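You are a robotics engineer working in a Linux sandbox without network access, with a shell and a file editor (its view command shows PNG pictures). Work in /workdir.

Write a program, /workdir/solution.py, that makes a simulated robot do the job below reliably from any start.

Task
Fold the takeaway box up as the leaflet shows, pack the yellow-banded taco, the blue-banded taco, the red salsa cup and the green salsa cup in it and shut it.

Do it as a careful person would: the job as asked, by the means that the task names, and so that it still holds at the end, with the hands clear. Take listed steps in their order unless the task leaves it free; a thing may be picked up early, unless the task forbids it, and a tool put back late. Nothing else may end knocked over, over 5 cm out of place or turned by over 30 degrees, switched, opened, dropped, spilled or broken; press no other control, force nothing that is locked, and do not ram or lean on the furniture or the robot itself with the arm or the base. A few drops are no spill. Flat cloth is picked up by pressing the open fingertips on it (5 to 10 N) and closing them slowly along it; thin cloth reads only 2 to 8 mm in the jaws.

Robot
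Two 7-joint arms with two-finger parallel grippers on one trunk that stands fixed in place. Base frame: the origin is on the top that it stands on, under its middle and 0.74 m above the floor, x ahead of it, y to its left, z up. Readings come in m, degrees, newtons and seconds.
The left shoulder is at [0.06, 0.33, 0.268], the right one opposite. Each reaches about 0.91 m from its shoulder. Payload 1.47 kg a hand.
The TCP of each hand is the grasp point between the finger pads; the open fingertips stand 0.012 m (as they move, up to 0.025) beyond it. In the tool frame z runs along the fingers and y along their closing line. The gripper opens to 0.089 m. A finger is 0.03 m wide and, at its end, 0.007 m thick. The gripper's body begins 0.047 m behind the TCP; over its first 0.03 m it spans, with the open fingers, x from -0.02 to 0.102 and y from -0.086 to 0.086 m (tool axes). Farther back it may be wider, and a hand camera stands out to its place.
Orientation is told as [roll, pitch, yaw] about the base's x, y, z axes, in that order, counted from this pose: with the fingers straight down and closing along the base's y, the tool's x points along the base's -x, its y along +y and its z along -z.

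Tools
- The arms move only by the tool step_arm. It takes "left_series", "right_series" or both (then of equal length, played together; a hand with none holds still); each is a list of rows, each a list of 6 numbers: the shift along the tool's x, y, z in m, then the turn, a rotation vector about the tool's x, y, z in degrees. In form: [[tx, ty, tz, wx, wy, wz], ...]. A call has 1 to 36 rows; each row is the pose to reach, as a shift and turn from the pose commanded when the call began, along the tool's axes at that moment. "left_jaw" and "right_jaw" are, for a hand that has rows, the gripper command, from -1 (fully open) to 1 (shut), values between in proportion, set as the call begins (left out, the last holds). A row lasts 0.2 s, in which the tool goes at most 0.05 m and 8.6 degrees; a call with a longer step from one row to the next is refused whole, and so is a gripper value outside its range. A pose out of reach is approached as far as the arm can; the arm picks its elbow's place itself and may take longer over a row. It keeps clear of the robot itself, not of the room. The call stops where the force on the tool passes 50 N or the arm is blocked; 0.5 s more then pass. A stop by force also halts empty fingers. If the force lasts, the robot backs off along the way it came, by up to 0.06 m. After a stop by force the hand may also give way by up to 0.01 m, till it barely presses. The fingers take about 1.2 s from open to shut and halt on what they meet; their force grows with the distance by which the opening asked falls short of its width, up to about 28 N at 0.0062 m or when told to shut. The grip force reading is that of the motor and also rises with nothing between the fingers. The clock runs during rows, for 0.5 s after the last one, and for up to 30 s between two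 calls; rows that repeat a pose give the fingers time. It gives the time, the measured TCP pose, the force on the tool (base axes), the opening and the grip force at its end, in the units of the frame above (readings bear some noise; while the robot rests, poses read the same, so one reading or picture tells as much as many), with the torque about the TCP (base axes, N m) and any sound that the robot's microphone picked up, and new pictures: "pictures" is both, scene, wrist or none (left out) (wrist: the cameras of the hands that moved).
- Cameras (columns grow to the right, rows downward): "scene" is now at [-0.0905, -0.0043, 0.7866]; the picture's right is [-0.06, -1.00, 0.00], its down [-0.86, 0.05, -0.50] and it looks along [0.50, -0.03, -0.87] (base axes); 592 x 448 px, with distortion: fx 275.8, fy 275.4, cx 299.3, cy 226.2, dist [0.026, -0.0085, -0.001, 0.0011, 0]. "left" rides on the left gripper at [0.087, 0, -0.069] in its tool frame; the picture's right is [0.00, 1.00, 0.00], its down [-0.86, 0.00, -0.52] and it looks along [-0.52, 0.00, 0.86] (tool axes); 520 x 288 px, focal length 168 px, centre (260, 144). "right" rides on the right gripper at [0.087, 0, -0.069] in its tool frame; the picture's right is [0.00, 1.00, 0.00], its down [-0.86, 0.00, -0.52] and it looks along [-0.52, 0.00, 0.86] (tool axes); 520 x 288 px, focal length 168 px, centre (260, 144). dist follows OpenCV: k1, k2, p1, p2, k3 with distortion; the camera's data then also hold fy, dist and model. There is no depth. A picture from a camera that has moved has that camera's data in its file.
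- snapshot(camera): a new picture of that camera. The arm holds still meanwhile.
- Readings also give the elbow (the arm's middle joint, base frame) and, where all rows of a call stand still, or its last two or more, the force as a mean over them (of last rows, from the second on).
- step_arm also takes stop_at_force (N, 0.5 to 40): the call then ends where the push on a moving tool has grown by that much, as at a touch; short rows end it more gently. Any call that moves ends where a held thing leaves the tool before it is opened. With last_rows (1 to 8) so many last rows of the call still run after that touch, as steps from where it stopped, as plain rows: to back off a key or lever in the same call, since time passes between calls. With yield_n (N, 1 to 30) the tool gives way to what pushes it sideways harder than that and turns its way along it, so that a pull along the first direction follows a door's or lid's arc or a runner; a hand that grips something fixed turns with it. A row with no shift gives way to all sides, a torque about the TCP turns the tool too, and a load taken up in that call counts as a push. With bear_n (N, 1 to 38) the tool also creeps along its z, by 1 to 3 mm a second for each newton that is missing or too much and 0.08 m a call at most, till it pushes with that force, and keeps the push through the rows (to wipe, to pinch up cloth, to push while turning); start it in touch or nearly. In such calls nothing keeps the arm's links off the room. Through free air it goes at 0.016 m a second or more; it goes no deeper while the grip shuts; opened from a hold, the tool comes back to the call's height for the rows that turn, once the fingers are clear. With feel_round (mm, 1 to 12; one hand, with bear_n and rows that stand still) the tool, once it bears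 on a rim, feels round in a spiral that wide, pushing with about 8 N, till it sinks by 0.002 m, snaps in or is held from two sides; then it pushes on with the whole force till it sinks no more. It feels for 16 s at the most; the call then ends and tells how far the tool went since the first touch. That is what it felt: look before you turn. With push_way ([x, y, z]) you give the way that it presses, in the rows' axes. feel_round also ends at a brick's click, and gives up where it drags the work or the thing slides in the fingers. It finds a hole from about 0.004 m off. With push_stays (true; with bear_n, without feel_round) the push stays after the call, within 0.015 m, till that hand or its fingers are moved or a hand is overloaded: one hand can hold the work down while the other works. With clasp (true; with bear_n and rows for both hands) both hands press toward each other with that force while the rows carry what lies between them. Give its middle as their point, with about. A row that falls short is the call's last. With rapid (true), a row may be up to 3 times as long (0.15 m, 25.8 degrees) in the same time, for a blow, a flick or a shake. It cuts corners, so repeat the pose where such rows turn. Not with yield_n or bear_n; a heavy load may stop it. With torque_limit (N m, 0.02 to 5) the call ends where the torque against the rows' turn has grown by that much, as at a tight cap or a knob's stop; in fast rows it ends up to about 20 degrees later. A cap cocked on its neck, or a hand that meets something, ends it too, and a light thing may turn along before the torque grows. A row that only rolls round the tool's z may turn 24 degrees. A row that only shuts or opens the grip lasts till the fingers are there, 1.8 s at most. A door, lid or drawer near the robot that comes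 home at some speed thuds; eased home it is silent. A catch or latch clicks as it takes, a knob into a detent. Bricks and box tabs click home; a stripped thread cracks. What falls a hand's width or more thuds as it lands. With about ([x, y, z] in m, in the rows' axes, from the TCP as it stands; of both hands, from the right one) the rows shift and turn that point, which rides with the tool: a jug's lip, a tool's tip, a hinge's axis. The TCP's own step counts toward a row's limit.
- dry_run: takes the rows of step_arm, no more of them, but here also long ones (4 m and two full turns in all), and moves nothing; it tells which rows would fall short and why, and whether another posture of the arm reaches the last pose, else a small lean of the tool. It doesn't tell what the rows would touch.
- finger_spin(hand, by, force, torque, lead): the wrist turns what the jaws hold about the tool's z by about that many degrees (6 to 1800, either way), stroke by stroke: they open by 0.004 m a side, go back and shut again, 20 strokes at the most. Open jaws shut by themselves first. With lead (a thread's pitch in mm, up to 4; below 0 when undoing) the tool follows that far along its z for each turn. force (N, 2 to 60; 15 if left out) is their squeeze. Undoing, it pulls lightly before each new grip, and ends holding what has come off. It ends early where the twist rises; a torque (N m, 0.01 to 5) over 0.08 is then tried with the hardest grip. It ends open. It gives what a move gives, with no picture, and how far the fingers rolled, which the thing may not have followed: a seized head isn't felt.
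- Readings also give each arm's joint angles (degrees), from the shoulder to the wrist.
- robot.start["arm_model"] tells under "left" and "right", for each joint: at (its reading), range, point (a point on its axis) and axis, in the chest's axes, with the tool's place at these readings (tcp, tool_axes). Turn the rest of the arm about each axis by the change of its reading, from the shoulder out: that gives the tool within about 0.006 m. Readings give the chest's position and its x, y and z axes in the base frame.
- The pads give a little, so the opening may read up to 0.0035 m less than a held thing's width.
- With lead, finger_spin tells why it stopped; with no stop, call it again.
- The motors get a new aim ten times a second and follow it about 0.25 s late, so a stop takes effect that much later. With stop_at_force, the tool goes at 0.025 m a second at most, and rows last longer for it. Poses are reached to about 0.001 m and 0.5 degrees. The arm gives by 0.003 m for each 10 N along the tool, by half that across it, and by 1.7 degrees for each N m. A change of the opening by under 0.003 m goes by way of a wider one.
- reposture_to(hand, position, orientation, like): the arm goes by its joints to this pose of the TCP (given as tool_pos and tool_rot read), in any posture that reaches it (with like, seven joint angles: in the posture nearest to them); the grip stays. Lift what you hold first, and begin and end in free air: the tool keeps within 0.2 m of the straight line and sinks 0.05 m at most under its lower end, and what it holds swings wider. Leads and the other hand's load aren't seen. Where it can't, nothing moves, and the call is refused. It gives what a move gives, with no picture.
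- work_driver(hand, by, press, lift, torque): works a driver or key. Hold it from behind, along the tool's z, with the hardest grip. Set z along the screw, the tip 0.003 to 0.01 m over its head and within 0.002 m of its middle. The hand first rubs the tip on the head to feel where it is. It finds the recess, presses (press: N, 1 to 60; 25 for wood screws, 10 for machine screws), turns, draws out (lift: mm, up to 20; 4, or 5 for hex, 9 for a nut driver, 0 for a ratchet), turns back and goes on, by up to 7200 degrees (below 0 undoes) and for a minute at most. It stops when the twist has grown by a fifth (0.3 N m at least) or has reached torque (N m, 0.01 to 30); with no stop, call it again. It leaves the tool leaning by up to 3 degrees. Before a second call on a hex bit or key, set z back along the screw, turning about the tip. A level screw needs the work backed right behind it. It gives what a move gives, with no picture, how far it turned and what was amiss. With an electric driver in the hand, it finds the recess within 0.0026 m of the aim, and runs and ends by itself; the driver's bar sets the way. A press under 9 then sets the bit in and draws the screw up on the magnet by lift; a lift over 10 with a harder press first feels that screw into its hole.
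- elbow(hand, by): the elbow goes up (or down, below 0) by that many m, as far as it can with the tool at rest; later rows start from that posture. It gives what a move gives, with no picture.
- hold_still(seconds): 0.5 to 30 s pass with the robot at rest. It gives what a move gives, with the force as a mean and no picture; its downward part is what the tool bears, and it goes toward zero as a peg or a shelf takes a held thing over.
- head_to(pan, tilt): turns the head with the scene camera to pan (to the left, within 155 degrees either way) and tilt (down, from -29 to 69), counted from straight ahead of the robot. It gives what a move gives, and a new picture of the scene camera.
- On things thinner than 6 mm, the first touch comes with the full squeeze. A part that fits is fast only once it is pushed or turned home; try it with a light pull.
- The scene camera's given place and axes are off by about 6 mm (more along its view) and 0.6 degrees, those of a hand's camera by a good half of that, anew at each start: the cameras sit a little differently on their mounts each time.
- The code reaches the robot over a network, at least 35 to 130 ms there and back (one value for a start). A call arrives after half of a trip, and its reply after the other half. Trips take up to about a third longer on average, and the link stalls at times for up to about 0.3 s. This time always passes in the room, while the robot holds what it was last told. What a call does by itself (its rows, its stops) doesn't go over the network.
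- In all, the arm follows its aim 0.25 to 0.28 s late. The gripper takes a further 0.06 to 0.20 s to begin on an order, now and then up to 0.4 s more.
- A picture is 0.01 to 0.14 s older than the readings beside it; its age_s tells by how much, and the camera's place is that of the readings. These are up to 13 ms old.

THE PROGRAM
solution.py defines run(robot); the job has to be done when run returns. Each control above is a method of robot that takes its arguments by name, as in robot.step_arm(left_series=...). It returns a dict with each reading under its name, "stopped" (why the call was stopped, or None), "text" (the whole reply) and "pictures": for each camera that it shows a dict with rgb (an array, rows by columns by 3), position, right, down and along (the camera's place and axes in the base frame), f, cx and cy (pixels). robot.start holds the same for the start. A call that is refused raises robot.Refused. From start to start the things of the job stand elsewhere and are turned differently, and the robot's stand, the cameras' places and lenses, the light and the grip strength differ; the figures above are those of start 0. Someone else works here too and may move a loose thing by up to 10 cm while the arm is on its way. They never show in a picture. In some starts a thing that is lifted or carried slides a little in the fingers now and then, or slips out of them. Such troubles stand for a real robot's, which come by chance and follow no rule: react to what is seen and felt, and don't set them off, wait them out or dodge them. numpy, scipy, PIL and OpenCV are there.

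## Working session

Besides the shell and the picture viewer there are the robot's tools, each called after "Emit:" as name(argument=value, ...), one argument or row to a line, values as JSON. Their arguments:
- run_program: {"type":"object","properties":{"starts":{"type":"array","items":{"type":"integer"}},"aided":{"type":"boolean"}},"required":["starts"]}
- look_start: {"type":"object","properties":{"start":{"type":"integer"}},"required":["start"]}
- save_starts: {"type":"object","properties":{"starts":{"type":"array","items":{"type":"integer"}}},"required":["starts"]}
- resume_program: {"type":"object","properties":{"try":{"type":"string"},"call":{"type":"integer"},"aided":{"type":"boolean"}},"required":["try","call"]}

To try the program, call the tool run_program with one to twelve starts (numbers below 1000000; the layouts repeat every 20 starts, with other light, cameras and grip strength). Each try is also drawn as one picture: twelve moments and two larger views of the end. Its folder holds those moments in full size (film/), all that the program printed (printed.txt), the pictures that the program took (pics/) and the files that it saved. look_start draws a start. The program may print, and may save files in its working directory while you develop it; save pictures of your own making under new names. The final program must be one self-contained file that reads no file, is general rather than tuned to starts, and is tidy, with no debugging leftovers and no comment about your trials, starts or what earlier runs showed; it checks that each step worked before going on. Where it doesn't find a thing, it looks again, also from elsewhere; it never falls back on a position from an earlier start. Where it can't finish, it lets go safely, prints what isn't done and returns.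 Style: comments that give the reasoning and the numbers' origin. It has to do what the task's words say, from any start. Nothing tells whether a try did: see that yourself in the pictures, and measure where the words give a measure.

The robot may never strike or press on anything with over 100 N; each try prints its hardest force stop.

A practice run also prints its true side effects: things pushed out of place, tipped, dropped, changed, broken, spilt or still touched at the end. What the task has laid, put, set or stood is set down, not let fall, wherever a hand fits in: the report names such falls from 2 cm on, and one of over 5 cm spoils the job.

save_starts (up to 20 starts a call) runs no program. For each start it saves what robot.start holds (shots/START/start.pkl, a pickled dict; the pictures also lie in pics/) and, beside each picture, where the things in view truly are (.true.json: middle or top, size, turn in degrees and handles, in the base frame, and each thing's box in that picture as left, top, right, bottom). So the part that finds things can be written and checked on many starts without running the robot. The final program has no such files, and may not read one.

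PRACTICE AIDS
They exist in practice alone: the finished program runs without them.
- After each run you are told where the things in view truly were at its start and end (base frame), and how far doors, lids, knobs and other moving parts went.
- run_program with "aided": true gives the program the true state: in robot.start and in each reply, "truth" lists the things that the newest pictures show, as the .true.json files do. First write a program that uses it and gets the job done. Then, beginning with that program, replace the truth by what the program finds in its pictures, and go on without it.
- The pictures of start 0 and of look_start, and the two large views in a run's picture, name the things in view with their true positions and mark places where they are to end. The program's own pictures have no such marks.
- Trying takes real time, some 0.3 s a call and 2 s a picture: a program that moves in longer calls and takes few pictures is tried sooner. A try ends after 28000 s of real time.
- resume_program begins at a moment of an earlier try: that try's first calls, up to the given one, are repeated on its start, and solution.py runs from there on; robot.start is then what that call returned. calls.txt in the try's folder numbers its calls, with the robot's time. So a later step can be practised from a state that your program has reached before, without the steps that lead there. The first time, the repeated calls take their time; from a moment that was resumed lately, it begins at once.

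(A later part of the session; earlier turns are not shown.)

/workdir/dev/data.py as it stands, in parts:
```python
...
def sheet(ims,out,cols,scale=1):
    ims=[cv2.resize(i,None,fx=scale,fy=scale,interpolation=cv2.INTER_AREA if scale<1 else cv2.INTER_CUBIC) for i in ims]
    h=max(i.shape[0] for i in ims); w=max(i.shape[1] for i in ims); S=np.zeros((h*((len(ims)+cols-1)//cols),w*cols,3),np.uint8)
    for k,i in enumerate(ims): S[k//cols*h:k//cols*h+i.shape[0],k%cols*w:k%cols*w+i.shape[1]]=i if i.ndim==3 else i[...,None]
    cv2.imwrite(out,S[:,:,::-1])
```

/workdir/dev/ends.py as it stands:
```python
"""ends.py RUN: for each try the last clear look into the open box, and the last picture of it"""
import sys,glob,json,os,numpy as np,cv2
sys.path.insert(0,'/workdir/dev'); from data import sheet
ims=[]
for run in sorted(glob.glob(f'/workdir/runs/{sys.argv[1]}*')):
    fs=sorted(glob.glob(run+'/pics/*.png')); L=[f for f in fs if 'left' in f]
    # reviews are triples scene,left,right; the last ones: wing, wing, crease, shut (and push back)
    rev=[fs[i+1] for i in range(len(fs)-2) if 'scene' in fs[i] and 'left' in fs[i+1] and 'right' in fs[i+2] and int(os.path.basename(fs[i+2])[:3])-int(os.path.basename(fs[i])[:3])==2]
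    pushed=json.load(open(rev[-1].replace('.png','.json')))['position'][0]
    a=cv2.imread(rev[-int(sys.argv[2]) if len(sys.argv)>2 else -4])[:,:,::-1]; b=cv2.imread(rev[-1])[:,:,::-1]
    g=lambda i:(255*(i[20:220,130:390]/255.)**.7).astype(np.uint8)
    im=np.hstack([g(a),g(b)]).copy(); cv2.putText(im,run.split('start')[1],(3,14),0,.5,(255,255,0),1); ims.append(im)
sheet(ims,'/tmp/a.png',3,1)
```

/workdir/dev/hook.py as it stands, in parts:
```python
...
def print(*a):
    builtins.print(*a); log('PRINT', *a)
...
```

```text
truly, at the start (base frame, m): takeaway box middle [0.252, 0.03, 0.002], turned 53.0 degrees; yellow-banded taco middle [0.269, -0.341, 0.014], turned 116.0 degrees; takeaway box inside top [0.248, 0.032, 0.003], turned 53.0 degrees; blue-banded taco middle [0.076, -0.187, 0.014], turned 151.0 degrees; red salsa cup middle [0.239, 0.415, 0.015], turned 137.0 degrees; green salsa cup middle [0.327, 0.348, 0.015], turned 154.0 degrees; takeaway box right inner wall middle [0.367, 0.183, 0.002], turned to 0.0 degrees (shut 90.0, open 0.0); takeaway box front wall middle [0.326, -0.026, 0.002], turned to 0.0 degrees (shut 90.0, open 0.0); takeaway box right wall top middle [0.348, 0.158, 0.002], turned to 0.0 degrees (shut 90.0, open 0.0); takeaway box right outer wall middle [0.328, 0.132, 0.002], turned to 0.0 degrees (shut 90.0, open 0.0); takeaway box right front ear middle [0.399, 0.074, 0.002], turned to -0.0 degrees (shut 90.0, open 0.0); takeaway box right back ear middle [0.252, 0.184, 0.002], turned to 0.0 degrees (shut 90.0, open 0.0); takeaway box left front ear middle [0.251, -0.124, 0.002], turned to -0.0 degrees (shut 90.0, open 0.0); takeaway box right lid wing middle [0.168, 0.228, 0.002], turned to 0.0 degrees (shut 90.0, open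 0.0); takeaway box left outer wall middle [0.175, -0.072, 0.002], turned to 0.0 degrees (shut 90.0, open 0.0); takeaway box back wall middle [0.177, 0.086, 0.002], turned to -0.0 degrees (shut 90.0, open 0.0)
truly, at the end (base frame, m): takeaway box left wall top middle [0.328, -0.098, 0.06], turned to 84.1 degrees (shut 90.0, open 0.0); takeaway box right wall top middle [0.325, 0.092, 0.06], turned to 86.6 degrees (shut 90.0, open 0.0); takeaway box left outer wall middle [0.328, -0.102, 0.031], turned to 89.5 degrees (shut 90.0, open 0.0); takeaway box left inner wall middle [0.328, -0.095, 0.032], turned to 95.1 degrees (shut 90.0, open 0.0); takeaway box right lid wing middle [0.326, 0.083, 0.036], turned to 92.9 degrees (shut 90.0, open 0.0); takeaway box right outer wall middle [0.325, 0.095, 0.031], turned to 89.5 degrees (shut 90.0, open 0.0); takeaway box right inner wall middle [0.325, 0.088, 0.031], turned to 92.7 degrees (shut 90.0, open 0.0); takeaway box lid middle [0.326, -0.003, 0.057], turned to 90.7 degrees (shut 90.0, open 0.0); takeaway box front wall middle [0.391, -0.002, 0.03], turned to 89.0 degrees (shut 90.0, open 0.0); takeaway box back wall middle [0.263, -0.004, 0.031], turned to 91.3 degrees (shut 90.0, open 0.0)
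truly, parts that move: takeaway box right inner wall turns from 90 (shut) to 0 (open) degrees: 0 at the start, 0 to 100.2 on the way, 92.7 at the end; takeaway box front wall turns from 90 (shut) to 0 (open) degrees: 0 at the start, 0 to 154.7 on the way, 89 at the end; takeaway box right wall top turns from 90 (shut) to 0 (open) degrees: 0 at the start, 0 to 98.1 on the way, 86.6 at the end; takeaway box right outer wall turns from 90 (shut) to 0 (open) degrees: 0 at the start, -0.1 to 90.4 on the way, 89.5 at the end; takeaway box right front ear turns from 90 (shut) to 0 (open) degrees: -0 at the start, -58.6 to 151.5 on the way, 89.6 at the end; takeaway box right back ear turns from 90 (shut) to 0 (open) degrees: 0 at the start, -27.8 to 142.4 on the way, 89.5 at the end; takeaway box left front ear turns from 90 (shut) to 0 (open) degrees: -0 at the start, -58.6 to 153.1 on the way, 89.6 at the end; takeaway box right lid wing turns from 90 (shut) to 0 (open) degrees: 0 at the start, 0 to 156.7 on the way, 92.9 at the end
The box is folded, packed and shut.

start 2010: the program ran to its end; ended at 1161 s after 541 calls; force stops 0; side effects: none; picture: runs/101_start2010/film.png
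truly, at the start (base frame, m): takeaway box middle [0.244, 0.046, 0.002], turned 65.0 degrees; yellow-banded taco middle [0.276, -0.335, 0.014], turned -30.0 degrees; takeaway box inside top [0.241, 0.047, 0.003], turned 65.0 degrees; blue-banded taco middle [0.053, -0.225, 0.014], turned 156.0 degrees; red salsa cup middle [0.191, 0.285, 0.015], turned 161.0 degrees; green salsa cup middle [0.244, 0.399, 0.015], turned -3.0 degrees; takeaway box right inner wall middle [0.326, 0.219, 0.002], turned to 0.0 degrees (shut 90.0, open 0.0); takeaway box right wall top middle [0.312, 0.19, 0.002], turned to 0.0 degrees (shut 90.0, open 0.0); takeaway box right front ear middle [0.38, 0.118, 0.002], turned to -0.0 degrees (shut 90.0, open 0.0); takeaway box right outer wall middle [0.299, 0.161, 0.002], turned to 0.0 degrees (shut 90.0, open 0.0); takeaway box left front ear middle [0.274, -0.105, 0.002], turned to -0.0 degrees (shut 90.0, open 0.0); takeaway box front wall middle [0.328, 0.006, 0.002], turned to 0.0 degrees (shut 90.0, open 0.0); takeaway box right back ear middle [0.214, 0.196, 0.002], turned to 0.0 degrees (shut 90.0, open 0.0); takeaway box left outer wall middle [0.19, -0.07, 0.002], turned to 0.0 degrees (shut 90.0, open 0.0); takeaway box left wall top middle [0.176, -0.099, 0.002], turned to 0.0 degrees (shut 90.0, open 0.0); takeaway box left inner wall middle [0.162, -0.128, 0.002], turned to 0.0 degrees (shut 90.0, open 0.0)
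truly, at the end (base frame, m): takeaway box left wall top middle [0.324, -0.098, 0.059], turned to 91.2 degrees (shut 90.0, open 0.0); takeaway box right wall top middle [0.324, 0.093, 0.06], turned to 87.5 degrees (shut 90.0, open 0.0); takeaway box left lid wing middle [0.325, -0.088, 0.036], turned to 94.2 degrees (shut 90.0, open 0.0); takeaway box left outer wall middle [0.324, -0.101, 0.031], turned to 89.5 degrees (shut 90.0, open 0.0); takeaway box right outer wall middle [0.324, 0.096, 0.031], turned to 89.5 degrees (shut 90.0, open 0.0); takeaway box right inner wall middle [0.324, 0.089, 0.031], turned to 91.8 degrees (shut 90.0, open 0.0); takeaway box left inner wall middle [0.324, -0.094, 0.031], turned to 88.1 degrees (shut 90.0, open 0.0); takeaway box lid middle [0.324, -0.003, 0.057], turned to 90.8 degrees (shut 90.0, open 0.0); takeaway box front wall middle [0.389, -0.003, 0.03], turned to 89.0 degrees (shut 90.0, open 0.0); takeaway box back wall middle [0.261, -0.003, 0.031], turned to 91.3 degrees (shut 90.0, open 0.0)
truly, parts that move: takeaway box right inner wall turns from 90 (shut) to 0 (open) degrees: 0 at the start, 0 to 99.2 on the way, 91.8 at the end; takeaway box right wall top turns from 90 (shut) to 0 (open) degrees: 0 at the start, 0 to 98.4 on the way, 87.5 at the end; takeaway box right front ear turns from 90 (shut) to 0 (open) degrees: -0 at the start, -59.1 to 151.8 on the way, 89.6 at the end; takeaway box right outer wall turns from 90 (shut) to 0 (open) degrees: 0 at the start, -0.1 to 90.4 on the way, 89.5 at the end; takeaway box left front ear turns from 90 (shut) to 0 (open) degrees: -0 at the start, -59.1 to 149.6 on the way, 89.6 at the end; takeaway box front wall turns from 90 (shut) to 0 (open) degrees: 0 at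 the start, 0 to 154.9 on the way, 89 at the end; takeaway box right back ear turns from 90 (shut) to 0 (open) degrees: 0 at the start, -27.4 to 142.8 on the way, 89.5 at the end; takeaway box left outer wall turns from 90 (shut) to 0 (open) degrees: 0 at the start, 0 to 90.4 on the way, 89.5 at the end
The box is folded, packed and shut.

start 2011: the program ran to its end; ended at 1178 s after 563 calls; force stops 0; side effects: none; picture: runs/101_start2011/film.png
truly, at the start (base frame, m): takeaway box middle [0.169, -0.104, 0.002], turned 73.0 degrees; yellow-banded taco middle [0.245, -0.364, 0.014], turned 169.0 degrees; takeaway box inside top [0.165, -0.103, 0.003], turned 73.0 degrees; blue-banded taco middle [0.057, -0.479, 0.014], turned -73.0 degrees; red salsa cup middle [0.13, 0.202, 0.015], turned -150.0 degrees; green salsa cup middle [0.203, 0.212, 0.015], turned 7.0 degrees; takeaway box right front ear middle [0.293, -0.014, 0.002], turned to -0.0 degrees (shut 90.0, open 0.0); takeaway box front wall middle [0.257, -0.132, 0.002], turned to 0.0 degrees (shut 90.0, open 0.0); takeaway box right wall top middle [0.216, 0.048, 0.002], turned to 0.0 degrees (shut 90.0, open 0.0); takeaway box right inner wall middle [0.226, 0.079, 0.002], turned to 0.0 degrees (shut 90.0, open 0.0); takeaway box right outer wall middle [0.207, 0.018, 0.002], turned to 0.0 degrees (shut 90.0, open 0.0); takeaway box left front ear middle [0.22, -0.249, 0.002], turned to -0.0 degrees (shut 90.0, open 0.0)
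truly, at the end (base frame, m): takeaway box right wall top middle [0.276, 0.097, 0.06], turned to 88.9 degrees (shut 90.0, open 0.0); takeaway box left wall top middle [0.273, -0.093, 0.06], turned to 87.1 degrees (shut 90.0, open 0.0); takeaway box right lid wing middle [0.276, 0.088, 0.036], turned to 94.0 degrees (shut 90.0, open 0.0); takeaway box right outer wall middle [0.276, 0.101, 0.031], turned to 89.5 degrees (shut 90.0, open 0.0); takeaway box right inner wall middle [0.276, 0.093, 0.031], turned to 90.4 degrees (shut 90.0, open 0.0); takeaway box left lid wing middle [0.274, -0.084, 0.036], turned to 93.7 degrees (shut 90.0, open 0.0); takeaway box left outer wall middle [0.273, -0.096, 0.031], turned to 89.5 degrees (shut 90.0, open 0.0); takeaway box left inner wall middle [0.273, -0.089, 0.031], turned to 92.2 degrees (shut 90.0, open 0.0); takeaway box lid middle [0.274, 0.002, 0.057], turned to 90.8 degrees (shut 90.0, open 0.0); takeaway box front wall middle [0.339, 0.001, 0.03], turned to 89.1 degrees (shut 90.0, open 0.0); takeaway box back wall middle [0.211, 0.003, 0.031], turned to 91.3 degrees (shut 90.0, open 0.0)
truly, parts that move: takeaway box right front ear turns from 90 (shut) to 0 (open) degrees: -0 at the start, -61.1 to 144.7 on the way, 89.6 at the end; takeaway box front wall turns from 90 (shut) to 0 (open) degrees: 0 at the start, 0 to 155.5 on the way, 89.1 at the end; takeaway box right wall top turns from 90 (shut) to 0 (open) degrees: 0 at the start, 0 to 98.5 on the way, 88.9 at the end; takeaway box right inner wall turns from 90 (shut) to 0 (open) degrees: 0 at the start, 0 to 109.9 on the way, 90.4 at the end; takeaway box right outer wall turns from 90 (shut) to 0 (open) degrees: 0 at the start, -0.2 to 90.4 on the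 way, 89.5 at the end; takeaway box left front ear turns from 90 (shut) to 0 (open) degrees: -0 at the start, -61.1 to 150.5 on the way, 89.6 at the end; takeaway box left outer wall turns from 90 (shut) to 0 (open) degrees: 0 at the start, 0 to 90.5 on the way, 89.5 at the end; takeaway box left wall top turns from 90 (shut) to 0 (open) degrees: 0 at the start, 0 to 97.9 on the way, 87.1 at the end
The box is folded, packed and shut.

start 2026: the program ran to its end; ended at 1210 s after 596 calls; force stops 0; side effects: none; picture: runs/101_start2026/film.png
truly, at the start (base frame, m): takeaway box middle [0.182, -0.067, 0.002], turned 120.0 degrees; yellow-banded taco middle [0.23, -0.381, 0.014], turned -167.0 degrees; takeaway box inside top [0.178, -0.069, 0.003], turned 120.0 degrees; blue-banded taco middle [0.113, -0.494, 0.014], turned -22.0 degrees; red salsa cup middle [0.284, 0.193, 0.015], turned 54.0 degrees; green salsa cup middle [0.2, 0.219, 0.015], turned 139.0 degrees; takeaway box left front ear middle [0.323, -0.128, 0.002], turned to -0.0 degrees (shut 90.0, open 0.0); takeaway box front wall middle [0.262, -0.02, 0.002], turned to 0.0 degrees (shut 90.0, open 0.0); takeaway box left outer wall middle [0.246, -0.177, 0.002], turned to 0.0 degrees (shut 90.0, open 0.0); takeaway box left wall top middle [0.262, -0.205, 0.002], turned to 0.0 degrees (shut 90.0, open 0.0); takeaway box left inner wall middle [0.278, -0.233, 0.002], turned to 0.0 degrees (shut 90.0, open 0.0); takeaway box right front ear middle [0.199, 0.086, 0.002], turned to -0.0 degrees (shut 90.0, open 0.0); takeaway box right outer wall middle [0.118, 0.043, 0.002], turned to 0.0 degrees (shut 90.0, open 0.0); takeaway box left back ear middle [0.164, -0.22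, 0.002], turned to 0.0 degrees (shut 90.0, open 0.0); takeaway box back wall middle [0.101, -0.114, 0.002], turned to -0.0 degrees (shut 90.0, open 0.0); takeaway box right wall top middle [0.102, 0.071, 0.002], turned to 0.0 degrees (shut 90.0, open 0.0)
truly, at the end (base frame, m): takeaway box left wall top middle [0.277, -0.12, 0.06], turned to 85.8 degrees (shut 90.0, open 0.0); takeaway box right wall top middle [0.269, 0.071, 0.06], turned to 85.6 degrees (shut 90.0, open 0.0); takeaway box left lid wing middle [0.277, -0.109, 0.036], turned to 95.4 degrees (shut 90.0, open 0.0); takeaway box left outer wall middle [0.277, -0.123, 0.031], turned to 89.5 degrees (shut 90.0, open 0.0); takeaway box left inner wall middle [0.276, -0.116, 0.032], turned to 93.5 degrees (shut 90.0, open 0.0); takeaway box right outer wall middle [0.269, 0.074, 0.031], turned to 89.5 degrees (shut 90.0, open 0.0); takeaway box right inner wall middle [0.269, 0.067, 0.032], turned to 93.7 degrees (shut 90.0, open 0.0); takeaway box lid middle [0.272, -0.024, 0.057], turned to 90.8 degrees (shut 90.0, open 0.0); takeaway box front wall middle [0.337, -0.022, 0.03], turned to 89.1 degrees (shut 90.0, open 0.0); takeaway box back wall middle [0.209, -0.027, 0.031], turned to 91.3 degrees (shut 90.0, open 0.0)
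truly, parts that move: takeaway box left front ear turns from 90 (shut) to 0 (open) degrees: -0 at the start, -59.8 to 143.7 on the way, 89.6 at the end; takeaway box front wall turns from 90 (shut) to 0 (open) degrees: 0 at the start, 0 to 155.1 on the way, 89.1 at the end; takeaway box left outer wall turns from 90 (shut) to 0 (open) degrees: 0 at the start, -0.1 to 90.3 on the way, 89.5 at the end; takeaway box left wall top turns from 90 (shut) to 0 (open) degrees: 0 at the start, 0 to 98.2 on the way, 85.8 at the end; takeaway box left inner wall turns from 90 (shut) to 0 (open) degrees: 0 at the start, 0 to 109.9 on the way, 93.5 at the end; takeaway box right front ear turns from 90 (shut) to 0 (open) degrees: -0 at the start, -59.8 to 151.1 on the way, 89.6 at the end; takeaway box right outer wall turns from 90 (shut) to 0 (open) degrees: 0 at the start, 0 to 90.5 on the way, 89.5 at the end; takeaway box left back ear turns from 90 (shut) to 0 (open) degrees: 0 at the start, -27.8 to 152 on the way, 89.6 at the end
While trying to pack the yellow-banded taco: the yellow-banded taco is gone.
The box is folded, packed and shut.

start 2031: the program ran to its end; ended at 1187 s after 577 calls; force stops 0; side effects: none; picture: runs/101_start2031/film.png
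truly, at the start (base frame, m): takeaway box middle [0.169, -0.104, 0.002], turned 73.0 degrees; yellow-banded taco middle [0.245, -0.364, 0.014], turned 169.0 degrees; takeaway box inside top [0.165, -0.103, 0.003], turned 73.0 degrees; blue-banded taco middle [0.057, -0.479, 0.014], turned -73.0 degrees; red salsa cup middle [0.13, 0.202, 0.015], turned -150.0 degrees; green salsa cup middle [0.203, 0.212, 0.015], turned 7.0 degrees; takeaway box right front ear middle [0.293, -0.014, 0.002], turned to -0.0 degrees (shut 90.0, open 0.0); takeaway box front wall middle [0.257, -0.132, 0.002], turned to 0.0 degrees (shut 90.0, open 0.0); takeaway box right wall top middle [0.216, 0.048, 0.002], turned to 0.0 degrees (shut 90.0, open 0.0); takeaway box right inner wall middle [0.226, 0.079, 0.002], turned to 0.0 degrees (shut 90.0, open 0.0); takeaway box right outer wall middle [0.207, 0.018, 0.002], turned to 0.0 degrees (shut 90.0, open 0.0); takeaway box left front ear middle [0.22, -0.249, 0.002], turned to -0.0 degrees (shut 90.0, open 0.0); takeaway box right back ear middle [0.118, 0.041, 0.002], turned to 0.0 degrees (shut 90.0, open 0.0)
truly, at the end (base frame, m): takeaway box left wall top middle [0.28, -0.1, 0.06], turned to 83.4 degrees (shut 90.0, open 0.0); takeaway box right wall top middle [0.272, 0.09, 0.06], turned to 86.4 degrees (shut 90.0, open 0.0); takeaway box left outer wall middle [0.28, -0.103, 0.031], turned to 89.6 degrees (shut 90.0, open 0.0); takeaway box left inner wall middle [0.28, -0.096, 0.032], turned to 95.8 degrees (shut 90.0, open 0.0); takeaway box right lid wing middle [0.273, 0.08, 0.036], turned to 94.8 degrees (shut 90.0, open 0.0); takeaway box right outer wall middle [0.272, 0.094, 0.031], turned to 89.5 degrees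 (shut 90.0, open 0.0); takeaway box right inner wall middle [0.272, 0.087, 0.031], turned to 92.9 degrees (shut 90.0, open 0.0); takeaway box lid middle [0.276, -0.005, 0.057], turned to 90.8 degrees (shut 90.0, open 0.0); takeaway box front wall middle [0.34, -0.002, 0.03], turned to 89.1 degrees (shut 90.0, open 0.0); takeaway box back wall middle [0.213, -0.007, 0.031], turned to 91.3 degrees (shut 90.0, open 0.0)
truly, parts that move: takeaway box right front ear turns from 90 (shut) to 0 (open) degrees: -0 at the start, -55.4 to 149.4 on the way, 89.6 at the end; takeaway box front wall turns from 90 (shut) to 0 (open) degrees: 0 at the start, 0 to 153.8 on the way, 89.1 at the end; takeaway box right wall top turns from 90 (shut) to 0 (open) degrees: 0 at the start, 0 to 98 on the way, 86.4 at the end; takeaway box right inner wall turns from 90 (shut) to 0 (open) degrees: 0 at the start, 0 to 109.8 on the way, 92.9 at the end; takeaway box right outer wall turns from 90 (shut) to 0 (open) degrees: 0 at the start, -0.1 to 90.4 on the way, 89.5 at the end; takeaway box left front ear turns from 90 (shut) to 0 (open) degrees: -0 at the start, -55.4 to 151.9 on the way, 89.6 at the end; takeaway box right back ear turns from 90 (shut) to 0 (open) degrees: 0 at the start, -27.4 to 143 on the way, 89.5 at the end; takeaway box left outer wall turns from 90 (shut) to 0 (open) degrees: 0 at the start, 0 to 90.3 on the way, 89.6 at the end
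The box is folded, packed and shut.

start 2035: the program ran to its end; ended at 1186 s after 564 calls; force stops 0; side effects: none; picture: runs/101_start2035/film.png
truly, at the start (base frame, m): takeaway box middle [0.2, -0.049, 0.002], turned 82.0 degrees; yellow-banded taco middle [0.205, -0.375, 0.014], turned -159.0 degrees; takeaway box inside top [0.196, -0.049, 0.003], turned 82.0 degrees; blue-banded taco middle [0.168, -0.497, 0.014], turned 57.0 degrees; red salsa cup middle [0.025, 0.221, 0.015], turned -139.0 degrees; green salsa cup middle [0.247, 0.258, 0.015], turned 175.0 degrees; takeaway box right front ear middle [0.308, 0.061, 0.002], turned to -0.0 degrees (shut 90.0, open 0.0); takeaway box front wall middle [0.292, -0.062, 0.002], turned to 0.0 degrees (shut 90.0, open 0.0); takeaway box right outer wall middle [0.217, 0.077, 0.002], turned to 0.0 degrees (shut 90.0, open 0.0); takeaway box right wall top middle [0.222, 0.109, 0.002], turned to 0.0 degrees (shut 90.0, open 0.0); takeaway box left front ear middle [0.275, -0.184, 0.002], turned to -0.0 degrees (shut 90.0, open 0.0); takeaway box right inner wall middle [0.226, 0.141, 0.002], turned to 0.0 degrees (shut 90.0, open 0.0); takeaway box left outer wall middle [0.183, -0.175, 0.002], turned to 0.0 degrees (shut 90.0, open 0.0); takeaway box right back ear middle [0.126, 0.086, 0.002], turned to 0.0 degrees (shut 90.0, open 0.0); takeaway box left wall top middle [0.179, -0.208, 0.002], turned to 0.0 degrees (shut 90.0, open 0.0); takeaway box back wall middle [0.108, -0.037, 0.002], turned to -0.0 degrees (shut 90.0, open 0.0)
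truly, at the end (base frame, m): takeaway box right wall top middle [0.276, 0.09, 0.06], turned to 85.0 degrees (shut 90.0, open 0.0); takeaway box left wall top middle [0.271, -0.1, 0.06], turned to 90.0 degrees (shut 90.0, open 0.0); takeaway box right outer wall middle [0.276, 0.093, 0.031], turned to 89.5 degrees (shut 90.0, open 0.0); takeaway box right inner wall middle [0.276, 0.086, 0.032], turned to 94.2 degrees (shut 90.0, open 0.0); takeaway box left lid wing middle [0.272, -0.09, 0.036], turned to 94.9 degrees (shut 90.0, open 0.0); takeaway box left outer wall middle [0.271, -0.104, 0.031], turned to 89.5 degrees (shut 90.0, open 0.0); takeaway box left inner wall middle [0.271, -0.096, 0.031], turned to 89.3 degrees (shut 90.0, open 0.0); takeaway box lid middle [0.273, -0.005, 0.057], turned to 90.8 degrees (shut 90.0, open 0.0); takeaway box front wall middle [0.338, -0.007, 0.03], turned to 88.5 degrees (shut 90.0, open 0.0); takeaway box back wall middle [0.21, -0.003, 0.031], turned to 91.3 degrees (shut 90.0, open 0.0)
truly, parts that move: takeaway box right front ear turns from 90 (shut) to 0 (open) degrees: -0 at the start, -51.7 to 141.3 on the way, 89.5 at the end; takeaway box front wall turns from 90 (shut) to 0 (open) degrees: 0 at the start, 0 to 152.7 on the way, 88.5 at the end; takeaway box right outer wall turns from 90 (shut) to 0 (open) degrees: 0 at the start, 0 to 90.1 on the way, 89.5 at the end; takeaway box right wall top turns from 90 (shut) to 0 (open) degrees: 0 at the start, 0 to 98.8 on the way, 85 at the end; takeaway box left front ear turns from 90 (shut) to 0 (open) degrees: -0 at the start, -51.7 to 151 on the way, 89.5 at the end; takeaway box right inner wall turns from 90 (shut) to 0 (open) degrees: 0 at the start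, 0 to 108.8 on the way, 94.2 at the end; takeaway box left outer wall turns from 90 (shut) to 0 (open) degrees: 0 at the start, -0.1 to 90.5 on the way, 89.5 at the end; takeaway box right back ear turns from 90 (shut) to 0 (open) degrees: 0 at the start, -33.1 to 155.4 on the way, 89.5 at the end
The box is folded, packed and shut.
```

```bash
cd /workdir; cmp solution.py dev/final_100.py && echo "same file as tested"; grep -nE "truth|pickle|open\(|hook|Spy|TEST|start ?[0-9]|trial|earlier run" solution.py; awk 'length>100' solution.py | wc -l; grep -nE "^(import|from) " solution.py; grep -n "print(" solution.py; python3 dev/ends.py 101; cp /tmp/a.png /tmp/ends101.png; for r in runs/100_* runs/101_*; do echo "$(basename $r): $(tr '\n' '|' < $r/printed.txt | cut -c1-170)"; done | grep While
```

```text
same file as tested
0
15:import contextlib
16:import itertools
17:import math
18:import re
19:from functools import partial
21:import cv2
22:import numpy as np
23:from scipy.spatial import cKDTree
24:from scipy.spatial.transform import Rotation
2053:            print(f'While trying to {what}: {reason}.')
2065:        print('The box is folded, packed and shut.')
2069:        print(f'Stopped, as {reason}. Not done: {"; ".join(what for what, _, _ in to_do)}.')
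100_start1016: While trying to pack the green salsa cup: stopped in row 14 (left hand): the held thing left the tool; the commanded pose is now the measured one.|The box is folded, pack
101_start2026: While trying to pack the yellow-banded taco: the yellow-banded taco is gone.|The box is folded, packed and shut.|
```

View /tmp/ends101.png

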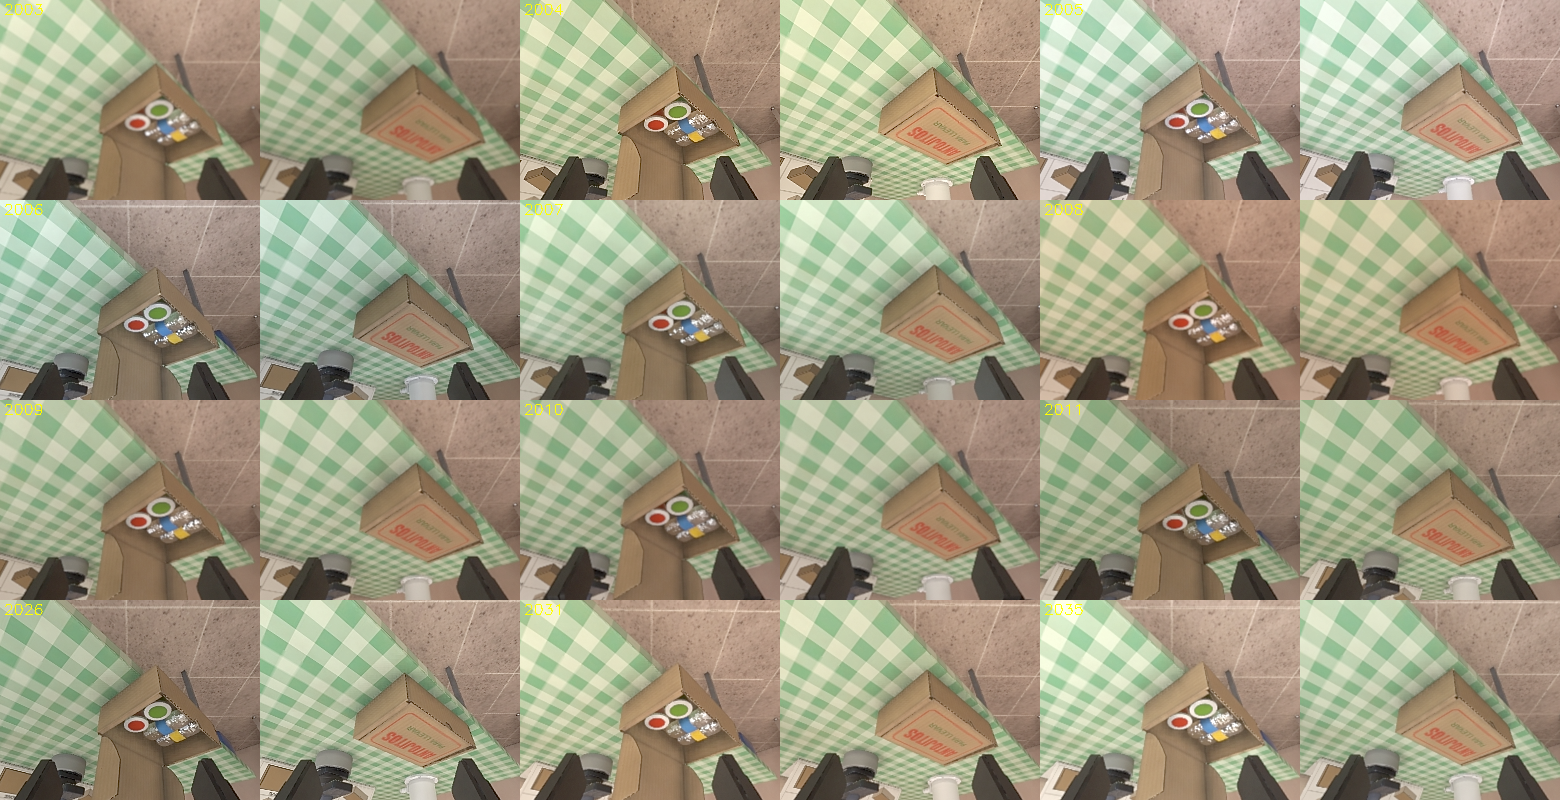

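View /workdir/runs/101_start2026/film.png

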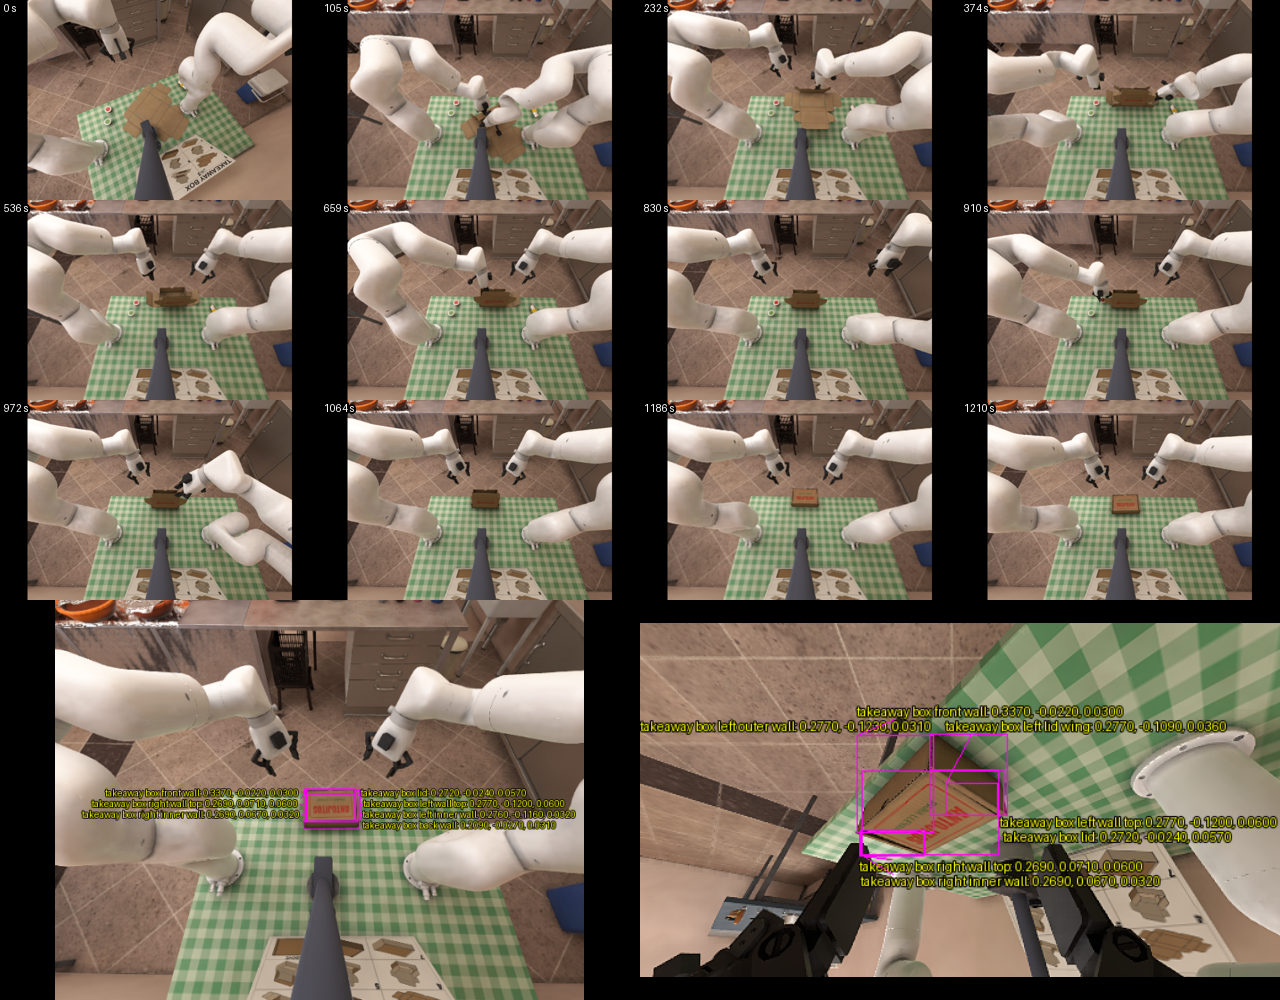

